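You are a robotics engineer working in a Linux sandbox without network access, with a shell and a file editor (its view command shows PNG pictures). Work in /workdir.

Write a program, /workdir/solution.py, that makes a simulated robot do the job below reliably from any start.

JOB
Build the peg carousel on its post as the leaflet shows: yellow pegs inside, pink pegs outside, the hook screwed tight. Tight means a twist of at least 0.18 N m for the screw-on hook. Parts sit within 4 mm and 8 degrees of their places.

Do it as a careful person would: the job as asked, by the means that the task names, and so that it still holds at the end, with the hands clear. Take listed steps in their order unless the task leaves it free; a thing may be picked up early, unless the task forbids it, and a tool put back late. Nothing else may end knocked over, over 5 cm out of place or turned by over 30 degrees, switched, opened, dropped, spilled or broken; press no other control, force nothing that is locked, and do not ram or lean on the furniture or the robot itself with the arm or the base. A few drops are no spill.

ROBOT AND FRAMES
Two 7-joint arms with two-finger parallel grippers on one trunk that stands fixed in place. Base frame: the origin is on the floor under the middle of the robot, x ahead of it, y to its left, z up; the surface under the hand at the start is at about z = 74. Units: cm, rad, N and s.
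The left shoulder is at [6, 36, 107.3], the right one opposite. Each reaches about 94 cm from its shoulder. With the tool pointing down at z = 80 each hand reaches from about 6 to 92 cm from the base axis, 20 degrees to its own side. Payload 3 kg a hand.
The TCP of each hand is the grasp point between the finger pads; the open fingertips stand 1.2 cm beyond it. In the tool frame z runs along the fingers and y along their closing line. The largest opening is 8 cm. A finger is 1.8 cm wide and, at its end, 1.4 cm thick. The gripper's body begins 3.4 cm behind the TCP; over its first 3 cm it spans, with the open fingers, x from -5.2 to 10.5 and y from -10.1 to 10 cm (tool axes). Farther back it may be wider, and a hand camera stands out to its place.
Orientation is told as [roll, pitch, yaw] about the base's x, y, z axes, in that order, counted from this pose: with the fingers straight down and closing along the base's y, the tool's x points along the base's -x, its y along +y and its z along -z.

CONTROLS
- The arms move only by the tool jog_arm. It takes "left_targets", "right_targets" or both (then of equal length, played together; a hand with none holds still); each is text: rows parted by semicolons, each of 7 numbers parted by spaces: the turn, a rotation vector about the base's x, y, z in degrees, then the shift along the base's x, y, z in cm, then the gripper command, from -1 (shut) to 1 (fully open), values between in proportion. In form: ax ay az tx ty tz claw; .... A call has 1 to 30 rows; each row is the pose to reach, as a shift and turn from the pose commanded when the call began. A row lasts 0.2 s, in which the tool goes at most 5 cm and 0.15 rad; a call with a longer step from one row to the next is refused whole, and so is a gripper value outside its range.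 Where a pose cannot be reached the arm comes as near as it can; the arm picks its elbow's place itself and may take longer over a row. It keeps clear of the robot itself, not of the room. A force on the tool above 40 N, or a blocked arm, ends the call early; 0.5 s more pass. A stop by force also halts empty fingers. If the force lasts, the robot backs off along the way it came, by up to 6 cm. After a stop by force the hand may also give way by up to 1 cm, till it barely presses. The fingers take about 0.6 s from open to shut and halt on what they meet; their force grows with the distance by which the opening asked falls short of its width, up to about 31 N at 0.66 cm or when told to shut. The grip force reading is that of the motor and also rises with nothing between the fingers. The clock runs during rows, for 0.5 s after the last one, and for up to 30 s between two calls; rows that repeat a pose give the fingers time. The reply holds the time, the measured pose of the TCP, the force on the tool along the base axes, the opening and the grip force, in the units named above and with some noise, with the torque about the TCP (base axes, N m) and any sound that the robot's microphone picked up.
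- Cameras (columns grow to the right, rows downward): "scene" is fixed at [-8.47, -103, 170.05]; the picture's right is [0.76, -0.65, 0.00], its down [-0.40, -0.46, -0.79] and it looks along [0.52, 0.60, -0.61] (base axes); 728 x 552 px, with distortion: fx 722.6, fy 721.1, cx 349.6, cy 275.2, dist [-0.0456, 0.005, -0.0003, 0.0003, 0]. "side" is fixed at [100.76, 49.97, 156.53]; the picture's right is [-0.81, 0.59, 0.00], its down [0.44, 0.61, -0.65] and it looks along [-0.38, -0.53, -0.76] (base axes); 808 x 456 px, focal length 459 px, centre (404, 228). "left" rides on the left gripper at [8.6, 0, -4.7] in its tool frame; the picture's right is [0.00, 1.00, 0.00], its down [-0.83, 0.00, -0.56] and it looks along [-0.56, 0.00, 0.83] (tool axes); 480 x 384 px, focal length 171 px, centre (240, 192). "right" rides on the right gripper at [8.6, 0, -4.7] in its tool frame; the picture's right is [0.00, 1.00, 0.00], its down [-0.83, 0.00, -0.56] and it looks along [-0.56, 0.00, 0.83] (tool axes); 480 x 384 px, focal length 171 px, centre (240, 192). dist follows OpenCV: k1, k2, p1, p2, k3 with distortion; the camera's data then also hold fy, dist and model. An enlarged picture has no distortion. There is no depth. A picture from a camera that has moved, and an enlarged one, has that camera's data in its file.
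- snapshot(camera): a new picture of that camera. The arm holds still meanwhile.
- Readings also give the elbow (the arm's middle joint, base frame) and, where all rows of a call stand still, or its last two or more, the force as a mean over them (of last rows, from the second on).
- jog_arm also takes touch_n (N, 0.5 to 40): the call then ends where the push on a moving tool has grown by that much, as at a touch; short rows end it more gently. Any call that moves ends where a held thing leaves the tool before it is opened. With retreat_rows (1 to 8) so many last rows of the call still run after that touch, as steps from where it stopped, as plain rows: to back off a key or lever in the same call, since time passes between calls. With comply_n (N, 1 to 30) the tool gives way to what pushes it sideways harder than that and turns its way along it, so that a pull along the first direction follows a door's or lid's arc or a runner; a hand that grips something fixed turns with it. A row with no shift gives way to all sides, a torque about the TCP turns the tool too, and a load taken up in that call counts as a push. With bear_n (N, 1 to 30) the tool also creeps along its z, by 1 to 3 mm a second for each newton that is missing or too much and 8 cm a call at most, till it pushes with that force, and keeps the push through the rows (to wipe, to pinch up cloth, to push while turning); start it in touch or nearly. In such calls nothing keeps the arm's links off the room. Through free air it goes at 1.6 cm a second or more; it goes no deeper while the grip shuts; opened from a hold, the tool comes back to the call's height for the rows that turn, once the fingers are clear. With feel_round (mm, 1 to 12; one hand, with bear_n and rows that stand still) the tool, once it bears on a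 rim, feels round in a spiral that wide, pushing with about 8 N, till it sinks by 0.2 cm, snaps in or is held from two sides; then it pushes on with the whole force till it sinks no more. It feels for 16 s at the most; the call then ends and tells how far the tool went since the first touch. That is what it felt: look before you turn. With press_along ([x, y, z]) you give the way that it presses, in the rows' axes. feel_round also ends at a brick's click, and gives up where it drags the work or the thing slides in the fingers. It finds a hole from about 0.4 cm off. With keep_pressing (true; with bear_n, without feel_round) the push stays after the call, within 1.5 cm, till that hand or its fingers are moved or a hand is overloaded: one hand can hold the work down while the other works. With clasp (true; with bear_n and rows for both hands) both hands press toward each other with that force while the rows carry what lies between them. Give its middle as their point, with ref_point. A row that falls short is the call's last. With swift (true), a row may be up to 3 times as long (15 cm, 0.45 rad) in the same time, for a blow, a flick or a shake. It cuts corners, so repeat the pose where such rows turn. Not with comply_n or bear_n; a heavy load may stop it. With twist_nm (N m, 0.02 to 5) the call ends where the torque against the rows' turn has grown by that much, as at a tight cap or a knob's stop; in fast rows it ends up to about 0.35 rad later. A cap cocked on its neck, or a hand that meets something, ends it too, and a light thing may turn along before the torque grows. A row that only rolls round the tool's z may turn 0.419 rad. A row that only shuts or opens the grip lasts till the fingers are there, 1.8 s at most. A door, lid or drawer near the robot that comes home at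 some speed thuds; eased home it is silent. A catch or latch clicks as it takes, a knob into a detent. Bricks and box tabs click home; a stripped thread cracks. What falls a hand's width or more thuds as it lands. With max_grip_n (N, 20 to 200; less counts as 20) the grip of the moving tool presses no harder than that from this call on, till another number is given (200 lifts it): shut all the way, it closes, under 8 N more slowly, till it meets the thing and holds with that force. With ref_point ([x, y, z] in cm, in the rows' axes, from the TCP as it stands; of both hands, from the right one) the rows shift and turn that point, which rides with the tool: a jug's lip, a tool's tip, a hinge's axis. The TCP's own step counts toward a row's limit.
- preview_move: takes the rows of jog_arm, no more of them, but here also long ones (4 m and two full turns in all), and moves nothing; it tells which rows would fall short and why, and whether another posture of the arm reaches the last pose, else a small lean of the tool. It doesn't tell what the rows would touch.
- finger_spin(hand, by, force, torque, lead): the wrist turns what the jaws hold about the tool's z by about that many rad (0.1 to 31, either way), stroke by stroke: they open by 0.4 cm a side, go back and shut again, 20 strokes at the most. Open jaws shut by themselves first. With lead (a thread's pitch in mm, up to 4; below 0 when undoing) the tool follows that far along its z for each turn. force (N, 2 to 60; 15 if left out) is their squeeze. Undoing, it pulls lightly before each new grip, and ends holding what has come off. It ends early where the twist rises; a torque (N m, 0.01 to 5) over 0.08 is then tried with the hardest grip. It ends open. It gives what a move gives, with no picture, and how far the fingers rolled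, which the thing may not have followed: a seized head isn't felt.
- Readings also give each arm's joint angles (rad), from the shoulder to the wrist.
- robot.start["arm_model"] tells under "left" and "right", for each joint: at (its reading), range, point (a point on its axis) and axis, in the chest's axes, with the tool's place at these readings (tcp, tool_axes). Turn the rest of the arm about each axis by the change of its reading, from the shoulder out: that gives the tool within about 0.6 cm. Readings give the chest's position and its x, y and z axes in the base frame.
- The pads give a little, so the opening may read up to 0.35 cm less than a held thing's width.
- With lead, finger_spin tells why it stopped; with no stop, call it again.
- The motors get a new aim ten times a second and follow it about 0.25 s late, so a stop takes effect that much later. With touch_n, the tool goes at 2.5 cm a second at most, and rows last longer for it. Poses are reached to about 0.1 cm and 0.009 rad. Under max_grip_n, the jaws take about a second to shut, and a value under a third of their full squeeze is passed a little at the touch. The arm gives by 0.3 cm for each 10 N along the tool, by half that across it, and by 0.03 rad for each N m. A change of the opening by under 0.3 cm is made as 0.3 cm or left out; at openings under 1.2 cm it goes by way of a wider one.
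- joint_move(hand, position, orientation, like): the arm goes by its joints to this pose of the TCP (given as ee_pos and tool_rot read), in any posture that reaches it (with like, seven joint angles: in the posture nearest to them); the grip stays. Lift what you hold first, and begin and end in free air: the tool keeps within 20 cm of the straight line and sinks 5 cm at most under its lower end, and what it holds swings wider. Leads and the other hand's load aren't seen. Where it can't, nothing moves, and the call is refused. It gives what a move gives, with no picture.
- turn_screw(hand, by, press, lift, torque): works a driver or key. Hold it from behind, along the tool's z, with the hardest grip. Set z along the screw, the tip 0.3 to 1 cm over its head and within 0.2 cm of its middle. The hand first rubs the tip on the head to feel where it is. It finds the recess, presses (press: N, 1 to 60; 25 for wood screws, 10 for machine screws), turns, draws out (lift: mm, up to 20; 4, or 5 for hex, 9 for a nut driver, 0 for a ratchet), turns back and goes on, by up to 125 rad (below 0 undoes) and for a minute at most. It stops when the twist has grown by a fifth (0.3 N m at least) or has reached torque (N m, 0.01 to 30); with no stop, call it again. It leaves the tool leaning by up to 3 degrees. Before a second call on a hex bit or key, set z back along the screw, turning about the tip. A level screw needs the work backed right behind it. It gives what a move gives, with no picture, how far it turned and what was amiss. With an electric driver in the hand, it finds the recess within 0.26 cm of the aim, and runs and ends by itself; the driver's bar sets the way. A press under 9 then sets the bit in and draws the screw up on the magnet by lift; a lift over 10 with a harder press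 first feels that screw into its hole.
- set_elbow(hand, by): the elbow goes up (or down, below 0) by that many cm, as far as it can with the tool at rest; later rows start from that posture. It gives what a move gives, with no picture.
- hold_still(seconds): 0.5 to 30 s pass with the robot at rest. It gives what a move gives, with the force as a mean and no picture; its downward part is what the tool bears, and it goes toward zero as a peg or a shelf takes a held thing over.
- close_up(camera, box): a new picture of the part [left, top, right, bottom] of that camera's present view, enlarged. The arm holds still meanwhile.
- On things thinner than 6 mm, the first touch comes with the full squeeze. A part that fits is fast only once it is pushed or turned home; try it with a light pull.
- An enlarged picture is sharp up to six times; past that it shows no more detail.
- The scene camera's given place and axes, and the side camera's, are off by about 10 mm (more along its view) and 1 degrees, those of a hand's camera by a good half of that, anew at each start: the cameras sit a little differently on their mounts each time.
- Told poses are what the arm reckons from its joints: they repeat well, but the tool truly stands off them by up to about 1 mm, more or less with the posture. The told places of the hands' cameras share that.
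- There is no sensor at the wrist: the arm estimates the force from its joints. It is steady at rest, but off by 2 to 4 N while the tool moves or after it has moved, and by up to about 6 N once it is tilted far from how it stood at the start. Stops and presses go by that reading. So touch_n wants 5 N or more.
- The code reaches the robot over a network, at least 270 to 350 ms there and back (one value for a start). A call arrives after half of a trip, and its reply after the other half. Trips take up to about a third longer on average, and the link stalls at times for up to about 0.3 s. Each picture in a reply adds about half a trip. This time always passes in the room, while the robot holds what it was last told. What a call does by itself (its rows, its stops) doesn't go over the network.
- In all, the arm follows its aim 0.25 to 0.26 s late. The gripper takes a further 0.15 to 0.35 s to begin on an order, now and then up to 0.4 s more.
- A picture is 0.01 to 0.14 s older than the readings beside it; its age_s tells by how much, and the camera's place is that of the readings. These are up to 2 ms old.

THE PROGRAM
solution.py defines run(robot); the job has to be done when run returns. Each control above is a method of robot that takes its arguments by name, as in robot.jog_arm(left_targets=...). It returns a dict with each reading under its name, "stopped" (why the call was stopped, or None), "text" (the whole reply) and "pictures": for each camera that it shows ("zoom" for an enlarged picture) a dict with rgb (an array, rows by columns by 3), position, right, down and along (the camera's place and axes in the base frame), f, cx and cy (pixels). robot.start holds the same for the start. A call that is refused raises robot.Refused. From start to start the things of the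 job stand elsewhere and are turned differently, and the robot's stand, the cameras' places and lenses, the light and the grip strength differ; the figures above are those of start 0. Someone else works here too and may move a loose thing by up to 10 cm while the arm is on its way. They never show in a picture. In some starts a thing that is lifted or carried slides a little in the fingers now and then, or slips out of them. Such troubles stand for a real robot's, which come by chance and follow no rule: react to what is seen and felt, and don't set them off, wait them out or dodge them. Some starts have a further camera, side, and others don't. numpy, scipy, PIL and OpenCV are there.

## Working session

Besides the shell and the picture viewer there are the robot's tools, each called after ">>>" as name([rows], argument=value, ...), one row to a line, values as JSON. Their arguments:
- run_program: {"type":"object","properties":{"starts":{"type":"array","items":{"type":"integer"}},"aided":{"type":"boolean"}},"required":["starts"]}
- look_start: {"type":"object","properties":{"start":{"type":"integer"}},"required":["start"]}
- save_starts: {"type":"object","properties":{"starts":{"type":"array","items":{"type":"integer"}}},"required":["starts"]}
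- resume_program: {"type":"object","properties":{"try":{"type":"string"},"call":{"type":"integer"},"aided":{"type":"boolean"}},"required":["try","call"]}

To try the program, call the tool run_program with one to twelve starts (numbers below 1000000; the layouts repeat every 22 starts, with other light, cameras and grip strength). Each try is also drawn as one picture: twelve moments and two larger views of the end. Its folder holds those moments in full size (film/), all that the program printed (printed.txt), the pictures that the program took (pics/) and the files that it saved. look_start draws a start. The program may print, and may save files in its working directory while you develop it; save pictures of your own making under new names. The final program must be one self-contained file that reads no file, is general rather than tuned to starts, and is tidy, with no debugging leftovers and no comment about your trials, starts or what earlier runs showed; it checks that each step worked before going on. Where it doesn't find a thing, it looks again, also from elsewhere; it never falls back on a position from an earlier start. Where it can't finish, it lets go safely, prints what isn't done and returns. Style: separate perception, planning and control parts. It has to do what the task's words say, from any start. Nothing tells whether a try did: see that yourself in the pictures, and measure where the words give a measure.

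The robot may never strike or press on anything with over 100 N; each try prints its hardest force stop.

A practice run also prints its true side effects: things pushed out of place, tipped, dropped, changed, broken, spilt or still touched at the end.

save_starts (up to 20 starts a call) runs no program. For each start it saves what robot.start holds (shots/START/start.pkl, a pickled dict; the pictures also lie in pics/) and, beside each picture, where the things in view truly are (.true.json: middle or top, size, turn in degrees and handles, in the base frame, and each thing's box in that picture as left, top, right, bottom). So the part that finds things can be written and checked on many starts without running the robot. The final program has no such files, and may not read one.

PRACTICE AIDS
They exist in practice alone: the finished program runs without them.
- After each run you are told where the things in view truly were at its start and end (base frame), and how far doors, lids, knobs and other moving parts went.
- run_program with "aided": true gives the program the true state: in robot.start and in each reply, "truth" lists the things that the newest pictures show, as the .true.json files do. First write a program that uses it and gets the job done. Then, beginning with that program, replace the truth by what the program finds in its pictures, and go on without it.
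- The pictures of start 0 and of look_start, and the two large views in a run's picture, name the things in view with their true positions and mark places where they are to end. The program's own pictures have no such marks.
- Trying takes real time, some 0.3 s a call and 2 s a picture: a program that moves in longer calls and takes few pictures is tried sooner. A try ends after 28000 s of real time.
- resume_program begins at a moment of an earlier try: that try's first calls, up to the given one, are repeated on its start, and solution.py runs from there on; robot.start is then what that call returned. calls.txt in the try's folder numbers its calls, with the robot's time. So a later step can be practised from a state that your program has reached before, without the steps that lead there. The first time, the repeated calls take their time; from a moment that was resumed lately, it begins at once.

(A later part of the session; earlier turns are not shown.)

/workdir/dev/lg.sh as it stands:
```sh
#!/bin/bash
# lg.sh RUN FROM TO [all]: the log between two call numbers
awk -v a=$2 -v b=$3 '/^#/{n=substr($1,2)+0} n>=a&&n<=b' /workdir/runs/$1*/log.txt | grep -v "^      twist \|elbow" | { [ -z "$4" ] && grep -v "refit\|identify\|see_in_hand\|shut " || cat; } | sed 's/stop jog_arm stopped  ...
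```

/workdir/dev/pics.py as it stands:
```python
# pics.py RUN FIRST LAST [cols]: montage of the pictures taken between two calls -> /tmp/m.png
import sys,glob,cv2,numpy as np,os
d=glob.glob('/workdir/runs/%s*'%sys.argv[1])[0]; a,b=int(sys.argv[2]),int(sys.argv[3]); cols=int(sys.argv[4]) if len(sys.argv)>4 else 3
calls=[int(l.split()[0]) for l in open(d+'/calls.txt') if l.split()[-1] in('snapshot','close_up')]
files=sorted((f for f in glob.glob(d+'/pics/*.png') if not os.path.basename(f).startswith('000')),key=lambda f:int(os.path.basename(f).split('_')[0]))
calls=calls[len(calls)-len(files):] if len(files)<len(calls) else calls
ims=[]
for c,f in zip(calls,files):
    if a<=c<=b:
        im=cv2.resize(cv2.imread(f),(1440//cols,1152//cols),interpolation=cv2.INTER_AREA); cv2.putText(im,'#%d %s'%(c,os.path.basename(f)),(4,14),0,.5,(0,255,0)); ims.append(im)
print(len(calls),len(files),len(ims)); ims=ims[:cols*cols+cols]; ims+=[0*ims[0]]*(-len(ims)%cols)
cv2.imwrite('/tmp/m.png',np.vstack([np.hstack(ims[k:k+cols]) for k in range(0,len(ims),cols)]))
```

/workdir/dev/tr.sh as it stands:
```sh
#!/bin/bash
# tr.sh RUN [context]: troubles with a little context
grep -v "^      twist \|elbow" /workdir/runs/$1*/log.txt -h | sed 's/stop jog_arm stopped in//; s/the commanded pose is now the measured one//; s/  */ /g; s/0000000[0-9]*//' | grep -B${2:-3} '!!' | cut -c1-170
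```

View /workdir/runs/041_start125/film.png

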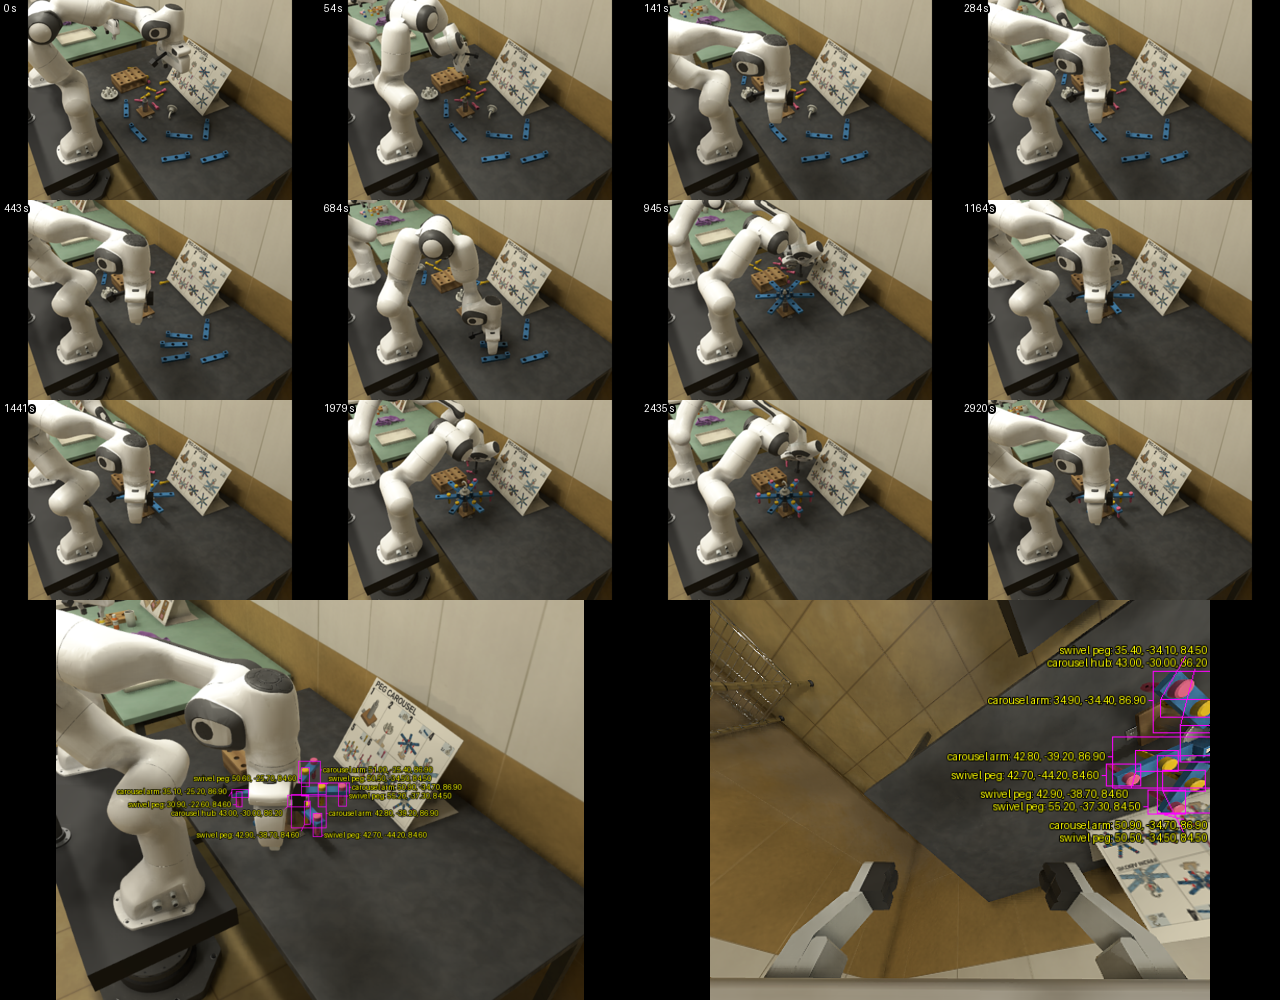

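```bash
cd /workdir; sed -n '/def refit/,/def identify/p;/def sits_home/,/def see_on_stud/p' src/d_find.py; sed -n '/^def shows_colour/,/^def /p' src/*.py; dev/lg.sh 041_start125 1305 1332 all | cut -c1-130; python dev/pics.py 041_start125 1308 1332 4
```

```text
    def refit(self, thing, views, shift, angle, room, also=(), without=None, enough=0.68, pivot=None):
        """Looks for the thing close to where it should be, and moves it there if it is seen. Gives how well, or 0."""
        others = [other for other in (*near(thing, self.present(), 20), *also) if other is not without]
        over_table = lowest(thing.at[None], thing.shape.corners)[0] - TABLE
        trial = thing.moved(shifted(thing.at, -Z * over_table * (over_table < 0.4)))
        rolls = kinds()[thing.kind].rolls if thing.shape.rolls else ()
        agreement = locate(trial, views, shift, angle, room, others, pivot, rolls)
        if agreement < enough or not shows_colour(trial, views, others):
            return 0.0
        thing.at, thing.views = trial.at, views
        return agreement

    def identify(self, part, view):
    def sits_home(self, part, carrier, place, views):
        """Whether the views show the part in its place; it is looked for there, and where it was thought to be."""
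        home = spun(carrier.at @ place, part.at) if part.shape.rolls else carrier.at @ place
        enough = 0.52 if part.shape is PEG else 0.68
        for trial in (part.moved(part.at), part.moved(home)) if views else ():
            if self.refit(trial, views, 0.4, 0.1, SETTLING, without=part, enough=enough):
                part.at, part.views = trial.at, views
                far, angle = gap(spun(part.at, home) if part.shape.rolls else part.at, home)
                if far < 0.55 and angle < 0.14:
                    return True
        return False

    def see_on_stud(self, hook, views):
def shows_colour(thing, views, others):
    return thing.colour not in VIVID or max(sighting(thing, view, others)[1] for view in views) > 0.45


class Table:
    """The table's outline, from where the pictures show its grey."""

    def __init__(self, views):
        search = Search(views, [])
        xs, ys = np.arange(15.0, 125), np.arange(-100.0, 100)
        cells = np.array(list(itertools.product(xs, ys, [TABLE])))
        grey = search.fused(search.evidence("grey", *VIVID), pose()[None], cells).reshape(len(xs), len(ys)) > 0.7
        grey = cv2.morphologyEx(grey.astype(np.uint8), cv2.MORPH_OPEN, np.ones((5, 5), np.uint8))
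        _, labels, stats, _ = cv2.connectedComponentsWithStats(grey)
        cells = cells[((stats[labels, cv2.CC_STAT_AREA] > 400) & (grey > 0)).ravel(), :2]
        self.low, self.high = np.percentile(cells, (0.3, 99.7), axis=0)

    def margin(self, points):
        """How far inside the outline the points lie."""
        return np.minimum(points[..., :2] - self.low, self.high - points[..., :2]).min(-1)

    def places(self, step, margin):
        xs, ys = (np.arange(low + margin, high - margin, step) for low, high in zip(self.low, self.high))
        return np.stack(np.meshgrid(xs, ys, [0.0]), -1).reshape(-1, 3)


class Scene:
    """What is known of the table and the things."""
    FIXTURES = ("leaflet", "rack", "post")

    def __init__(self):
        self.things, self.lost, self.table, self.bar = [], [], None, PLAUSIBLE

    def of(self, kind, state=None):
        return [thing for thing in self.things if thing.kind == kind and state in (None, thing.state)]

    def the(self, kind):
        return self.of(kind)[0]

    def present(self):
        return [thing for thing in self.things if thing.state != "held"]

    def forget(self, thing):
        self.things.remove(thing)
        self.lost += [thing.moved(thing.at)] * (thing.state != "held")

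    def obstacles(self):
        """What is present, and the things that were lost sight of, where they may still be."""
        self.lost = [thing for thing in self.lost if self.missing([thing.kind])]
        return self.present() + self.lost

    def loose_parts(self):
        return [thing for thing in self.things if thing.state == "loose" and thing.kind not in self.FIXTURES]

    def free_places(self, kind):
        """The places on the carousel that wait for a part of that kind, each as its carrier and a pose on that."""
        fitting, taken = FITTINGS[kind], [part.at[:3, 3] for part in self.of(kind, "mounted")]
        carriers = self.of(fitting.carrier, None if fitting.carrier in self.FIXTURES else "mounted")
        return [(carrier, place) for carrier in carriers for place in fitting.places
                if all(np.linalg.norm((carrier.at @ place)[:3, 3] - other) > 2 for other in taken)]

    @staticmethod
    def stands_in(part, other):
        """Whether the part is upright in a hole of the other thing, or on a pin of it."""
        carries = other.kind in ("rack", "post") or other.state == "mounted"
        return carries and part.at[2, 2] > 0.95 and part.middle[2] > TABLE + 3

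    def lack(self, kind):
        return kind.count - len(self.of(kind.name))

    def missing(self, names=None):
        return [kind for kind in kinds().values() if self.lack(kind) > 0 and (names is None or kind.name in names)]

    def open_places(self, step, margin):
        """A grid over the table, but for what lies under or behind the leaflet."""
        places = self.table.places(step, margin)
        for leaflet in self.of("leaflet"):
            ahead, aside, _ = apply(inverse(leaflet.at), places).T
            places = places[(ahead < -1.2) | (np.abs(aside) > LEAFLET_WIDTH / 2 + 1.2 + 0.4 * ahead)]
        return places

    def discover(self, views, names=None, view_count=3):
        """Looks for the missing things: on the carousel, then as they mostly rest, then as they seldom do."""
        if self.of("hub", "mounted"):
            self.find_mounted(views)
        if not self.missing(names):
            return
        search = Search(views, self.present(), self.bar)
        for seldom in (False, True):
            for kind in self.missing(names):
                if kind.shape is PEG and not seldom:
                    self.find_pegs_in_holes(search, kind, self.carousel_holes(kind))
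                rests, places = kind.rare if seldom else kind.usual, self.open_places(kind.step, kind.inset)
                self.things += search.find(kind, rests, places, self.lack(kind), view_count)
                if kind.shape is PEG and not seldom:
                    self.find_pegs_in_holes(search, kind, self.rack_holes())

    def find_mounted(self, views):
        """Looks for missing parts other than pegs in their places."""
        for kind in self.missing(["hub", "arm", "hook"]):
            for carrier, place in self.free_places(kind.name):
                part = Thing(kind.name, kind.shape, carrier.at @ place, kind.colour, state="mounted")
                best = best_views(part, views, self.present(), 2) if self.lack(kind) else []
                if best and (self.see_on_stud(part, best) if kind.shape is HOOK
                             else self.sits_home(part, carrier, place, best)):
                    self.things.append(part)

    def rack_holes(self):
        return [(rack, rack.at @ pose(hole + Z * PEG_IN_RACK), "loose")
                for rack in self.of("rack") for hole in RACK_HOLES]

    def carousel_holes(self, kind):
        return [(arm, arm.at @ place, "mounted" if name == kind.name else "loose")
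                for name in ("yellow peg", "pink peg") for arm, place in self.free_places(name)]

    def find_pegs_in_holes(self, search, kind, holes):
        """Each hole is given as its carrier, a peg's pose in it and that peg's state."""
        if not holes or not self.lack(kind):
            return
        head = PEG.core[PEG.core[:, 2] > -PEG_HEAD]
        standing = [thing for thing in search.known if thing.shape is not RACK and thing.shape is not ARM]
        over = Search(search.views, [thing for thing in standing if thing.middle[2] > TABLE + 3])
        for carrier, at, state in holes:
            free = all(thing.distance(apply(at, head)).min() > 0 for thing in search.known if thing is not carrier)
            if free and self.lack(kind) and over.fused(over.evidence(kind.colour), at[None], head).mean() > 0.7:
                peg = Thing(kind.name, PEG, at, kind.colour, state=state)
                peg.views = best_views(peg, search.views, [], 3) or search.views[-1:]
                fit([peg], None, [leeway((0.1, 0.1, 0.3), (0.02, 0.02, 0.1))], (0.4, 0.2, 0.1), search.known)
                if edge_agreement(peg, peg.views, search.known, 0.12) > 0.55:
                    search.add(peg)
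                    self.things.append(peg)

    def discover_aloft(self, views):
        """Looks for missing parts on the post, and on top of the carousel's arms and of the rack."""
        self.find_mounted(views)
        for shelves, height in ((self.of("rack"), RACK_TOP), (self.of("arm", "mounted"), ARM_THICKNESS)):
            for kind in self.missing(FITTINGS) if shelves else ():
                top = np.mean([shelf.at[2, 3] for shelf in shelves]) + height
                places = self.table.places(kind.step, 0)
                places = places[np.min([shelf.distance(places + Z * top) for shelf in shelves], axis=0) < 2.5]
                known = [thing for thing in self.present() if thing not in shelves and thing.shape is not POST]
                rests = [shifted(rest, Z * (top - TABLE)) for rest in kind.usual]
                self.things += Search(views, known, self.bar).find(kind, rests, places, self.lack(kind), 3)

    def discover_leaning(self, views):
        """Looks for missing parts that stand on end or lean on something; it takes several views to tell."""
        for kind in self.missing(FITTINGS) if len(views) > 1 else ():
            search, places = Search(views, self.present(), CONVINCING), self.open_places(kind.step, 0)
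            self.things += search.find(replace(kind, room=LEANING), kind.leaning, places, self.lack(kind), 3)

    def adjust(self, views, cameras, reaches):
        """Fits how the cameras sit on their mounts, along with the things that the views share."""
        things = [thing for thing in self.things if thing.kind != "leaflet"]
        for thing in things:
            thing.views = best_views(thing, views, self.things, len(views)) or thing.views
        rooms = [LEANING if thing.shape.rolls and len(thing.views) > 2 else kinds()[thing.kind].room
                 for thing in things]
        fit(things, None, rooms, reaches, self.of("leaflet"), cameras)

    def sightings(self, views, shift):
        """Where each view by itself shows the rack, the post and the arms."""
        found = []
        for view, thing in itertools.product(views, self.of("rack") + self.of("post") + self.of("arm")):
            others = near(thing, self.things, 10)
            if sighting(thing, view, others)[0] > 0.7 and view.f / np.linalg.norm(thing.middle - view.eye) > 3:
                trial = thing.moved(thing.at)
                if locate(trial, [view], shift, 0.03, leeway((1, 1, 0.6), (0.01, 0.01, 0.1)), others) > 0.7:
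                    found.append((thing, view, trial.at))
        return found

    def calibrate(self, views, cameras):
        """Learns the cameras' true places from the fixtures and the arms, and then from all that is found with them."""
        reconcile(self.sightings(views, 2.4), cameras)
        self.discover(views, ["arm"], 1)
        reconcile(self.sightings(views, 1.2), cameras)
        self.adjust(views, cameras, (0.25, 0.15))
        self.things = self.of("rack") + self.of("post")
        self.discover(views)
        post = self.the("post")
        locate(post, post.views[:3], 0.15, 0.02, STANDING, near(post, self.things, 10), rolls=kinds()["post"].rolls)
        self.adjust(views, cameras, (0.15, 0.12))

    def whereabouts(self, middle, spread):
        """Places on the table where parts may lie, weighted by their nearness to a point."""
        rack, places = self.the("rack"), self.open_places(2.5, 0) + Z * (TABLE + 0.8)
        places = places[(rack.distance(places + Z * 4.8) > 1.5) & (places[:, 0] < self.the("leaflet").at[0, 3] + 4)]
        ways = polygon(40)
        along_rack = ways / np.abs(ways / np.add(RACK_HALF, 1)).max(1, keepdims=True)
        places = np.vstack([places, apply(rack.at, np.column_stack([along_rack, np.full(len(ways), 0.8)]))])
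        return places, 1 / (1 + (np.linalg.norm((places - middle)[:, :2], axis=1) / spread) ** 4)

    def suspicion(self, views, places):
        """From 0 to 1, whether a missing part may lie at each place, for all that the views show."""
        search = Search(views, self.present())
        colours = search.evidence(*{kind.colour for kind in self.missing()})
        shown = search.fused(colours, pose()[None], places)[0] if views else 0.5
        return shown * (np.min([thing.distance(places) for thing in self.present()], axis=0) > 0.3)

    def refit(self, thing, views, shift, angle, room, also=(), without=None, enough=0.68, pivot=None):
        """Looks for the thing close to where it should be, and moves it there if it is seen. Gives how well, or 0."""
        others = [other for other in (*near(thing, self.present(), 20), *also) if other is not without]
        over_table = lowest(thing.at[None], thing.shape.corners)[0] - TABLE
        trial = thing.moved(shifted(thing.at, -Z * over_table * (over_table < 0.4)))
        rolls = kinds()[thing.kind].rolls if thing.shape.rolls else ()
        agreement = locate(trial, views, shift, angle, room, others, pivot, rolls)
        if agreement < enough or not shows_colour(trial, views, others):
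            return 0.0
        thing.at, thing.views = trial.at, views
        return agreement

    def identify(self, part, view):
        """Settles from a close picture how a loose part lies, trying all ways if in doubt. Tells whether it could."""
        def fitted(trial, room=PROPPED, shift=1.0):
            agreement = self.refit(trial, [view], shift, 0.25, room, without=part, enough=0.4)
            return agreement - 0.3 * intrusion(trial, others), trial

        kind, others = kinds()[part.kind], near(part, self.present(), 20)
        tries = [fitted(part.moved(part.at))]
        if tries[0][0] < 0.92:
            places = self.table.places(kind.step, kind.inset)
            places = places[np.linalg.norm((places - part.middle)[:, :2], axis=1) < part.shape.radius + 2]
            found = Search([view], others).find(kind, [*kind.usual, *kind.rare], places, 1, 1)
            tries += [fitted(trial) for base in (part, *found) for trial in rivals(base)]
            for _, trial in sorted(tries, key=lambda option: -option[0])[:4]:
                agreement, leaning = fitted(trial.moved(trial.at), LEANING, 0.3)
                touching = any(other.distance(leaning.skin()).min() < 0.3 for other in others)
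                tries += [(agreement - 0.03, leaning)] * int(touching and leaning.skin()[:, 2].min() > TABLE - 0.3)
        agreement, best = max(tries, key=lambda option: option[0])
        part.sure = agreement > 0.68
        self.bar = PLAUSIBLE if part.sure else min(self.bar + 0.07, CONVINCING)
        if part.sure:
            part.at, part.views = best.at, [view]
        return part.sure

    def turn_mounted(self, angle, but=None):
        """Notes that the carousel has turned anticlockwise within its play on the post."""
        axis = self.the("hub").at[:3, 3]
        for part in (thing for thing in self.things if thing.state == "mounted" and thing is not but):
            part.at = twisted(part.at, np.r_[0, 0, 0, Z * angle], axis)

    def see_arm(self, arm, views, also=()):
        """Refits a mounted arm, which may have turned with the carousel. Tells whether it is seen."""
        return bool(self.refit(arm, views, 0.3, 0.15, CARRYING, also, pivot=pose(self.the("hub").at[:3, 3])))

    def see_carrier(self, carrier, views, part):
        """Refits what the part goes on, as far as the views show that, and with it the rest of the carousel."""
        before, also = carrier.at, [part] * (part not in self.present())
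        if max(sighting(carrier, view, [*also, *self.present()])[0] for view in views) < 0.3:
            return
        if carrier.shape is not ARM:
            self.refit(carrier, views, 0.55, 0.08, CARRYING, also)
        elif self.see_arm(carrier, views, also):
            axis = self.the("hub").at[:3, 3]
            old, new = (complex(*(apply(at, X * ARM_END) - axis)[:2]) for at in (before, carrier.at))
            self.turn_mounted(np.angle(new / old), carrier)

    def sits_home(self, part, carrier, place, views):
        """Whether the views show the part in its place; it is looked for there, and where it was thought to be."""
        home = spun(carrier.at @ place, part.at) if part.shape.rolls else carrier.at @ place
        enough = 0.52 if part.shape is PEG else 0.68
        for trial in (part.moved(part.at), part.moved(home)) if views else ():
            if self.refit(trial, views, 0.4, 0.1, SETTLING, without=part, enough=enough):
                part.at, part.views = trial.at, views
                far, angle = gap(spun(part.at, home) if part.shape.rolls else part.at, home)
                if far < 0.55 and angle < 0.14:
                    return True
        return False

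    def see_on_stud(self, hook, views):
        """Settles how a mounted hook is turned and how far down it is. Tells whether it is seen on the hub's stud."""
        tries = [hook.moved(spun(self.the("hub").at @ pose(Z * height), hook.at) @ turn(Z * spin))
                 for height in (HUB_SHOULDER, HOOK_CAUGHT - 0.2) for spin in all_round(12)]
        agreements = [self.refit(trial, views, 0.2, 0.05, SCREWING, without=hook) for trial in tries]
        if max(agreements):
            hook.at = tries[np.argmax(agreements)].at
        return max(agreements) > 0

    def true_place(self, arm):
        """Where a mounted arm would be if it had no play on its pin, and the hub none on the post."""
        hub = self.the("post").at @ FITTINGS["hub"].places[0]
        hub[:2, 3] = np.mean([each.at[:2, 3] for each in self.of("arm", "mounted")], axis=0)
        return min((hub @ place for place in FITTINGS["arm"].places), key=lambda at: gap(at, arm.at)[1])

    def aside(self, arm):
        """How far a mounted arm's outer hole is anticlockwise of its true place."""
        return apply(inverse(self.true_place(arm)) @ arm.at, X * ARM_HOLES["pink"])[1]

    def asides(self):
        return np.array([self.aside(arm) for arm in self.of("arm", "mounted")])

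    def see_in_hand(self, part, tool, views):
        """Refits a held part, which can only have slid and swung between the pads. Tells whether it is seen."""
        def fitted(swing):
            trial = part.moved(twisted(part.at, np.r_[0, 0, 0, swing * tool[:3, 1]], tool[:3, 3]))
            agreement = locate(trial, views, 1.8, 0.4, room, (), tool @ turn(X * np.pi / 2), kinds()[part.kind].rolls)
            return (agreement - 0.2) * shows_colour(trial, views, ()) if swing else agreement, trial.at

        room = leeway((0.6, 0.08, 0.6), (0.04, 0.25, 0.03), tool[:3, :3])
        tries = [fitted(0)]
        if tries[0][0] < 0.7:
            tries += [fitted(swing) for swing in (0.7, -0.7, 1.4, -1.4)]
        agreement, at = max(tries, key=lambda option: option[0])
        if agreement > 0.6:
            part.at = at
        return agreement > 0.6

    def review(self, view, also=()):
        """Takes in a new picture: follows what has shifted, forgets what is gone and finds it anew."""
        for thing in [*self.loose_parts(), *self.of("rack")]:
            others = [*near(thing, self.present(), 20), *also]
            seen, shown = sighting(thing, view, others)
            sharp = view.f / np.linalg.norm(thing.middle - view.eye) > 3.5
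            if seen < 0.6 or not sharp or (shown > 0.5 and edge_agreement(thing, [view], others, 0.15) > 0.62):
                continue
            followed = self.refit(thing, [view], 1.8, 0.35, kinds()[thing.kind].room, also)
            if not followed and (shown < 0.45 or seen > 0.9):
                self.forget(thing)
        self.discover([view])


# ======================================================================================================================
# Planning, part 1: the arms' postures, and the room that the robot needs
# ======================================================================================================================

def rotation_errors(targets, actual):
#1307 t2590 press_home yellow peg [ 43. -21.13 84.57] [ 42.96 -21.14 87.86]
 !! the yellow peg isn't seen in its place
#1307 t2590 search
#1313 t2602 inspect
 #1317 refit arm agree 0.91 moved [ 0. 0.02 -0. ] tilt 0.1 turn 0.1
 #1317 refit yellow peg agree 0.75 moved [0. 0.03 0.02] tilt 0.2 turn 1.4
 #1317 refit pink peg agree 0.88 moved [0. 0.04 0.02] tilt 0.8 turn 11.6
 #1318 refit arm agree 0.97 moved [0.01 0.02 0. ] tilt 0.0 turn 0.1
 #1318 refit yellow peg agree 0.75 moved [-0.01 0.06 -0.03] tilt 0.7 turn 1.2
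 #1318 refit pink peg agree 0.86 moved [-0.02 0.06 0.08] tilt 0.6 turn 7.6
 #1319 refit arm agree 0.98 moved [-0.01 0.02 0. ] tilt 0.2 turn 0.2
 #1319 refit yellow peg agree 0.60 moved [0.04 0.06 0.11] tilt 1.2 turn 6.5
 #1319 refit yellow peg agree 0.59 moved [ 0.09 -0.07 0.13] tilt 0.7 turn 5.8
 #1319 refit pink peg agree 0.87 moved [-0.01 0.04 -0.01] tilt 0.1 turn 125.1
 #1320 refit arm agree 0.95 moved [ 0. 0.02 -0. ] tilt 0.1 turn 0.1
 #1320 refit yellow peg agree 0.78 moved [0.01 0.03 0.07] tilt 0.8 turn 143.9
 #1320 refit pink peg agree 0.91 moved [-0.01 -0. -0.01] tilt 0.2 turn 44.2
 #1321 refit arm agree 0.95 moved [-0.01 0.02 -0.01] tilt 0.0 turn 0.1
 #1321 refit yellow peg agree 0.88 moved [0.04 0. 0.1 ] tilt 1.0 turn 5.5
 #1321 refit yellow peg agree 0.88 moved [ 0.13 -0.03 0.13] tilt 1.2 turn 5.6
 #1321 refit pink peg agree 0.92 moved [-0.02 0.02 0. ] tilt 0.1 turn 138.6
 #1325 refit arm agree 0.94 moved [-0.03 0.02 -0.01] tilt 0.1 turn 0.1
 #1325 refit yellow peg agree 0.80 moved [0.09 0. 0.06] tilt 0.4 turn 132.6
 #1325 refit yellow peg agree 0.79 moved [0.11 0.07 0.18] tilt 1.5 turn 6.8
 #1325 refit pink peg agree 1.00 moved [-0.01 0.01 0.01] tilt 0.0 turn 3.0
 #1325 refit arm agree 0.98 moved [ 0. -0. 0.] tilt 0.2 turn 0.2
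 #1325 refit yellow peg agree 0.60 moved [0.04 0.06 0.11] tilt 1.2 turn 5.2
 #1325 refit yellow peg agree 0.59 moved [ 0.1 -0.07 0.12] tilt 0.7 turn 5.0
 #1328 refit arm agree 0.95 moved [ 0.01 -0.04 -0.01] tilt 0.1 turn 0.1
 #1328 refit yellow peg agree 0.89 moved [0.1 0.01 0.15] tilt 0.3 turn 98.4
 #1328 refit yellow peg agree 0.89 moved [ 0.15 -0.07 0.17] tilt 0.8 turn 27.0
#1328 t2619 press_home yellow peg [ 42.99 -21.25 84.46] [ 42.96 -21.17 87.86]
 !! the yellow peg isn't seen in its place
#1328 t2619 search
409 409 12
```

View /tmp/m.png

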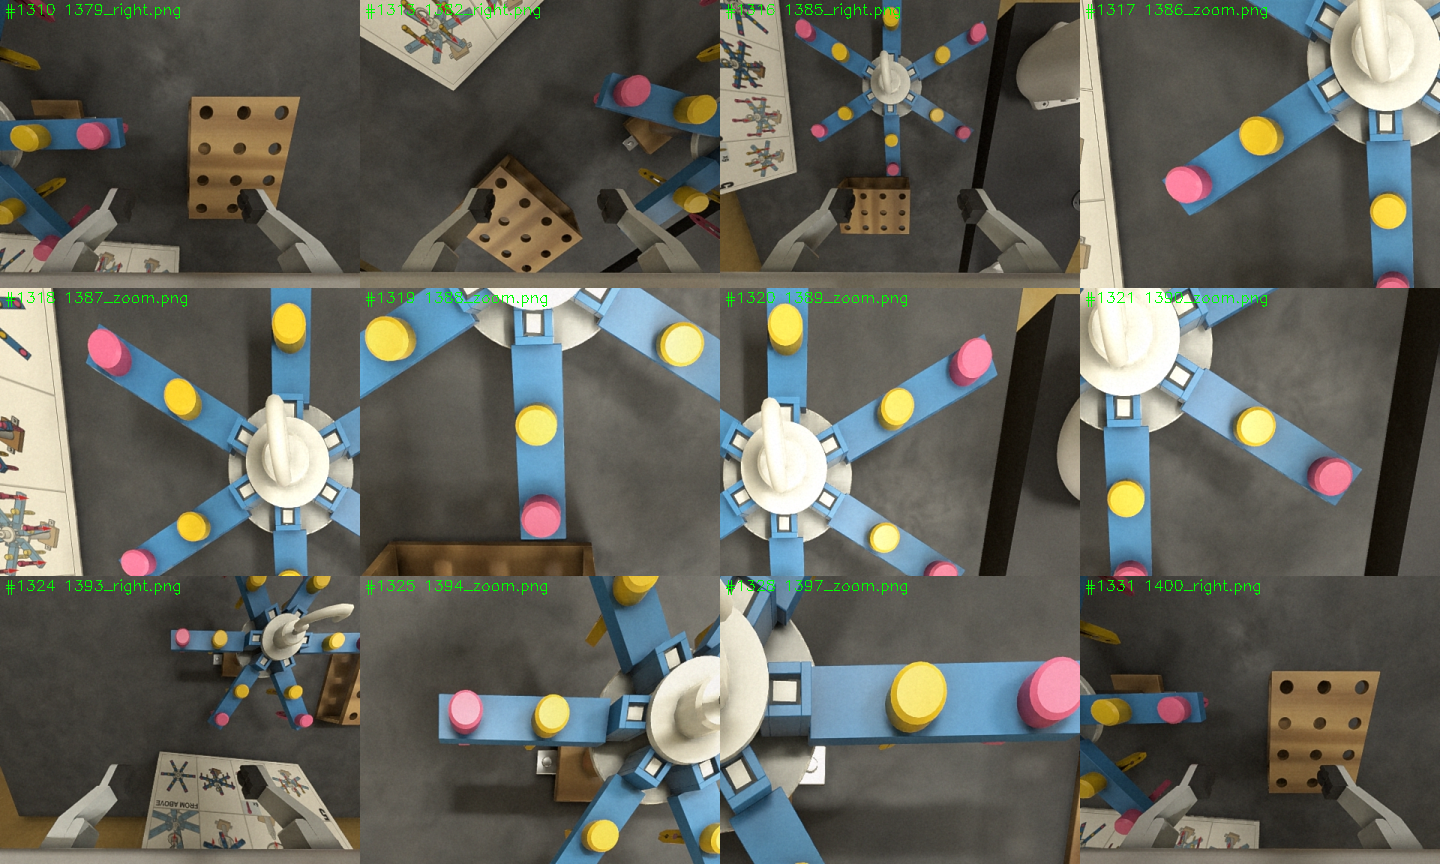

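```bash
cd /workdir; sed -n '/^class View/,/^class Thing/p' src/c_fit.py; sed -n '/^def sighting/,/^def /p;/^def table_grey/,/^def /p' src/*.py; python - <<'E'
import cv2,numpy as np
for f,pts in (('1397_zoom',[(744,395)]),('1388_zoom',[(536,426),(682,344),(390,340)]),('1390_zoom',[(1255,427)]),('1394_zoom',[(552,712),(465,707)])):
    im=cv2.imread(f'/workdir/runs/041_start125/pics/{f}.png'); H,W=im.shape[:2]
    for x,y in pts:
        if f=='1397_zoom': x,y=918,685
        px=im[int(y%288*H/288),int(x%360*W/360)]; print(f,px[::-1],cv2.cvtColor(px[None,None],cv2.COLOR_BGR2HSV)[0,0])
E
```

```text
class View:
    """One picture with its camera's place, and the robot's own parts that may hide things in it."""

    def __init__(self, picture, camera, blockers=()):
        axes = Rotation.from_matrix(np.column_stack([picture["right"], picture["down"], picture["along"]]))
        self.told = pose(picture["position"], axes.as_matrix())
        self.camera, self.blockers = camera, list(blockers)
        self.rgb = picture["rgb"]
        self.f, self.centre = float(picture["f"]), np.array([picture["cx"], picture["cy"]], float)
        self.size = np.array(self.rgb.shape[1::-1])
        self._cache = {}

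    @property
    def at(self):
        return self.told @ self.camera.correction

    @property
    def eye(self):
        return self.at[:3, 3]

    def project(self, points):
        local = apply(inverse(self.at), points)
        depth = local[..., 2]
        return local[..., :2] / np.maximum(depth, 0.5)[..., None] * self.f + self.centre, depth

    def frames(self, points, margin=2):
        pixels, depth = self.project(points)
        return (depth > 1) & ((pixels > margin) & (pixels < self.size - margin)).all(-1)

    def blocked(self, points, things=(), grow=0.1):
        """Whether the robot or one of these things lies between the camera and each point."""
        out, eye, things = np.zeros(len(points), bool), self.eye, (*self.blockers, *things)
        if len(points) and things:
            middles = np.array([thing.middle for thing in things]) - eye
            off_line = (middles ** 2).sum(1) - np.maximum(unit(points - eye) @ middles.T, 0).max(0) ** 2
            radii = np.array([thing.shape.radius + 0.3 for thing in things])
            for thing in itertools.compress(things, off_line < radii ** 2):
                back = inverse(thing.at)
                out |= thing.shape.hides(apply(back, eye), apply(back, points), -grow, 0.99)
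        return out

    def look_up(self, image, poses, points, layers=0):
        """The image's value at each point for each pose; the image has a border that stands for all beyond it."""
        local = (inverse(self.at) @ poses)[:, :3].astype(np.float32)
        x, y, z = (local[:, i, :3] @ points.T.astype(np.float32) + local[:, i, 3:] for i in range(3))
        scale = np.float32(self.f) / np.maximum(z, 0.5)
        columns = (x * scale + np.float32(self.centre[0] + 1)).clip(0, self.size[0] + 1).astype(np.int32)
        rows = (y * scale + np.float32(self.centre[1] + 1)).clip(0, self.size[1] + 1).astype(np.int32)
        return image.reshape(-1, *image.shape[-2:])[layers, rows, columns]

    def sharpness(self, height):
        """For each pixel, a weight that grows with the detail in which it shows a level plane."""
        columns, rows = ((np.arange(count) + 0.5 - middle) / self.f for count, middle in zip(self.size, self.centre))
        sink = -(self.at[2, 0] * columns + self.at[2, 1] * rows[:, None] + self.at[2, 2])
        per_cm = self.f * np.maximum(sink, 0) / (self.eye[2] - height) / np.sqrt(1 + columns ** 2 + rows[:, None] ** 2)
        return (np.minimum(per_cm, 12) ** 2 / 25).astype(np.float32)

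    def cover(self, things, grow=0):
        """The pixels that these things take up, widened by some pixels."""
        mask = np.zeros(self.rgb.shape[:2], np.uint8)
        for thing in things:
            for solid in thing.shape.solids:
                pixels, depth = self.project(apply(thing.at, solid.rings.reshape(-1, 3)))
                if (depth > 0.5).sum() > 2:
                    hull = cv2.convexHull((pixels[depth > 0] - 0.5).clip(-4000, 4000).astype(np.float32))
                    cv2.fillConvexPoly(mask, np.round(hull * 4).astype(np.int32), 1, shift=2)
        return cv2.dilate(mask, np.ones((2 * grow + 1,) * 2, np.uint8)) > 0

    def edge_maps(self, slack):
        """For each of eight directions, from 0 to 1, whether an edge runs across it within `slack` pixels."""
        if ("edges", slack) not in self._cache:
            image = self.blurred(1.4 if slack > 2 else 0.7)
            level = np.linalg.norm(image, axis=2) + 40
            across, down = (cv2.Sobel(image, cv2.CV_32F, k, 1 - k, scale=0.25) for k in (1, 0))
            xx, xy, yy = ((a * b).sum(2) for a, b in ((across, across), (across, down), (down, down)))
            strength = ramp(np.sqrt(np.sqrt(xx + yy) / level), 0.12, 0.3)
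            disc = cv2.getStructuringElement(cv2.MORPH_ELLIPSE, (2 * slack + 1,) * 2)
            maps = []
            for c, s in polygon(16)[:8].astype(np.float32):
                aligned = ramp((c * c * xx + 2 * c * s * xy + s * s * yy) / (xx + yy + 1e-6), 0.7, 0.92)
                maps.append(np.pad(cv2.dilate(cv2.blur(strength * aligned, (3, 3)), disc), 1, constant_values=0.3))
            self._cache["edges", slack] = np.array(maps, np.float32)
        return self._cache["edges", slack]

    def forget_workings(self):
        self._cache.clear()

    def blurred(self, sigma):
        if sigma not in self._cache:
            self._cache[sigma] = cv2.GaussianBlur(self.rgb.astype(np.float32), (0, 0), sigma)
        return self._cache[sigma]

    def colour(self, name):
        """For each pixel, from 0 to 1, how well it shows the named colour."""
        if name not in self._cache:
            rgb = self.blurred(0.7) / self.camera.grey.astype(np.float32)
            total = rgb.sum(2) + 0.08
            red, green, blue = (rgb[..., i] / total for i in range(3))
            tint, brightness = np.maximum(np.abs(red - blue), np.abs(red - green)), total / 3
            self._cache[name] = {
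                "blue": lambda: ramp(blue - red, 0.08, 0.2),
                "pink": lambda: ramp(red - green, 0.06, 0.15) * ramp(blue - green, -0.05, 0.0),
                "yellow": lambda: ramp(green - blue, 0.16, 0.25),
                "wood": lambda: (ramp(red - blue, 0.09, 0.15)
                                 * ramp(green - blue, 0.2, 0.16) * ramp(green - blue, 0.02, 0.06)),
                "white": lambda: (ramp(tint, 0.13, 0.08)
                                  * ramp(brightness / self.table_shade(brightness, tint), 1.3, 1.75)),
                "grey": lambda: ramp(tint, 0.11, 0.07) * ramp(brightness, 1.9, 1.6) * ramp(brightness, 0.2, 0.3),
            }[name]().astype(np.float32)
        return self._cache[name]

    @staticmethod
    def table_shade(brightness, tint):
        """How bright the table is in this picture, which may lie in the robot's shadow."""
        neutral = brightness[(tint < 0.08) & (brightness > 0.25) & (brightness < 1.6)]
        return np.percentile(neutral, 50) if neutral.size > 500 else 1.0


@dataclass(eq=False)
class Thing:
def table_grey(view):
    """The camera's colour for the table, which fills most of the picture right below it."""
    places = np.array(list(itertools.product(np.arange(0, 22.0, 0.5), np.arange(-18, 18.0, 0.5), [0])))
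    colours = sample(view.blurred(1.4), view.project(places + (*view.eye[:2], TABLE))[0])
    shares = colours / (colours.sum(1, keepdims=True) + 1)
    plain = colours[np.abs(shares - 1 / 3).max(1) < 0.075]
    return np.median(plain[plain.sum(1) <= np.percentile(plain.sum(1), 75)], axis=0)


def sighting(thing, view, others):
def sighting(thing, view, others):
    """The share of the thing that the view takes in, and the share of that which shows the thing's colour."""
    points = apply(thing.at, kinds()[thing.kind].coloured)
    seen = view.frames(points)
    seen[seen] = ~view.blocked(points[seen], [other for other in others if other is not thing])
    return seen.mean(), sample(view.colour(thing.colour), view.project(points[seen])[0]).mean() if seen.any() else 0.0


def best_views(thing, views, others, count):
1397_zoom [251 234 127] [ 26 126 251]
1388_zoom [252 247 126] [ 29 128 252]
1388_zoom [246 246 173] [ 30  76 246]
1388_zoom [248 225  83] [ 26 170 248]
1390_zoom [255 255 157] [ 30  98 255]
1394_zoom [243 232 140] [ 27 108 243]
1394_zoom [244 186 199] [173  61 244]
```

```bash
cd /workdir; dev/tr.sh 041_start124 5 | cut -c1-160 | head -70
```

```text
#87 t198 r259 put_down right arm site(4, 0, 0.6) [ 70.53 -48.5 75.49] tilt0 open4.1 cost0.15
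 #96 identify arm True agree 1.00 at [ 71.99 -49.31 75.4 ] axis [-0.01 0.01 1. ] moved [ 0.09 0.11 -0.14]
 #96 refit arm agree 0.99 moved [-0.37 -0.26 -0.11] tilt 1.5 turn 1.6
#96 t212 r269 pick left arm site(4, 0, 0.6) [ 36.37 -27.22 75.35] tilt0 open4.5 cost0.11
 #103 identify arm False agree 0.00 at [ 38.1 -27.4 75.26] axis [0. 0.01 1. ] moved [0. 0. 0.]
 !! the arm isn't where it was
--
 #294 row 1 (right hand): the force on the tool changed by as much as was asked; the commanded pose now lies on the row's lin ([57.6, 19.9, 85.7], [2.0, -0.0, 0
#295 t577 r534 search
#298 t582 r549 push right yellow peg [61.27 19.26 74.84] from [58.15 18.95 81.2 ] by [-0.01 4.02 0. ] tilt13 cost1.90
#298 t582 r549 look_again yellow peg [61.27 19.26 74.84] ['right']
 #302 identify yellow peg True agree 0.97 at [61.24 19.35 74.87] axis [-0.82 0.56 0.11] moved [-0.01 0.13 -0.02]
 !! the pink peg can't be made out in the right hand
#305 t594 r560 hand_over to left [-0. -0.76 -2.66] [68.52 -3.07 87.53]
 !! the pink peg can't be made out in the right hand
#312 t613 r576 hand_over to left [-0. -0.76 -2.66] [68.52 -3.07 87.53]
 !! the pink peg can't be made out in the right hand
#320 t633 r591 hand_over to left [-0. -0.76 -2.66] [68.52 -3.07 87.53]
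 !! the pink peg can't be made out in the right hand
#328 t653 r606 hand_over to left [-0. -0.76 -2.66] [68.52 -3.07 87.53]
 !! the pink peg can't be made out in the right hand
#336 t673 r624 hand_over to left [-0. -0.76 -2.66] [68.52 -3.07 87.53]
 !! the pink peg can't be made out in the right hand
#344 t692 r639 hand_over to left [-0. -0.76 -2.66] [68.52 -3.07 87.53]
 !! the pink peg can't be made out in the right hand
#352 t711 r654 hand_over to left [-0. -0.76 -2.66] [68.52 -3.07 87.53]
 !! the pink peg can't be made out in the right hand
#360 t730 r669 hand_over to left [-0. -0.76 -2.66] [68.52 -3.07 87.53]
 !! the pink peg can't be made out in the right hand
#368 t749 r685 hand_over to left [-0. -0.76 -2.66] [68.52 -3.07 87.53]
 !! the pink peg can't be made out in the right hand
#376 t769 r702 hand_over to left [-0. -0.76 -2.66] [68.52 -3.07 87.53]
 !! the pink peg can't be made out in the right hand
#384 t788 r717 hand_over to left [-0. -0.76 -2.66] [68.52 -3.07 87.53]
 !! the pink peg can't be made out in the right hand
#392 t807 r732 hand_over to left [-0. -0.76 -2.66] [68.52 -3.07 87.53]
 !! the pink peg can't be made out in the right hand
--
 #528 refit arm agree 0.77 moved [ 0. -0. -0.21] tilt 1.1 turn 1.6
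#528 t1078 r935 pick right arm site(7.5, 0, 0.6) [ 44.32 -53.02 75.35] tilt0 open4.5 cost0.35
 #531 identify arm True agree 1.00 at [ 42.68 -52.23 75.4 ] axis [-0. 0. 1.] moved [-0.06 0. 0.23]
 shut 2.64 force 31.3 [ 0.5 -0.9 4.9]
 #535 row 2 (right hand): the held thing left the tool; ([44.2, -53.0, 82.4], [3.0, 0.0, -1.0])
 !! the arm isn't in the right hand
--
#1342 t2639 r2211 pick left pink peg site(0, 0, -2.75) [54.95 31.62 75.58] tilt0 open3.4 cost0.07
 #1345 identify pink peg True agree 0.96 at [54.46 31.18 74.84] axis [0.85 0.52 0.11] moved [ 0.11 -0.09 -0.04]
 shut 1.40 force 30.8 [ 3.6 -0.2 1.2]
#1350 t2653 r2219 hand_over to right [0. 0. 0.22] [54.31 17.04 87.81]
 #1352 row 5 (left hand): the held thing left the tool; ([54.8, 28.5, 83.3], [3.0, 1.0, -2.0])
 !! the pink peg isn't in the left hand
```

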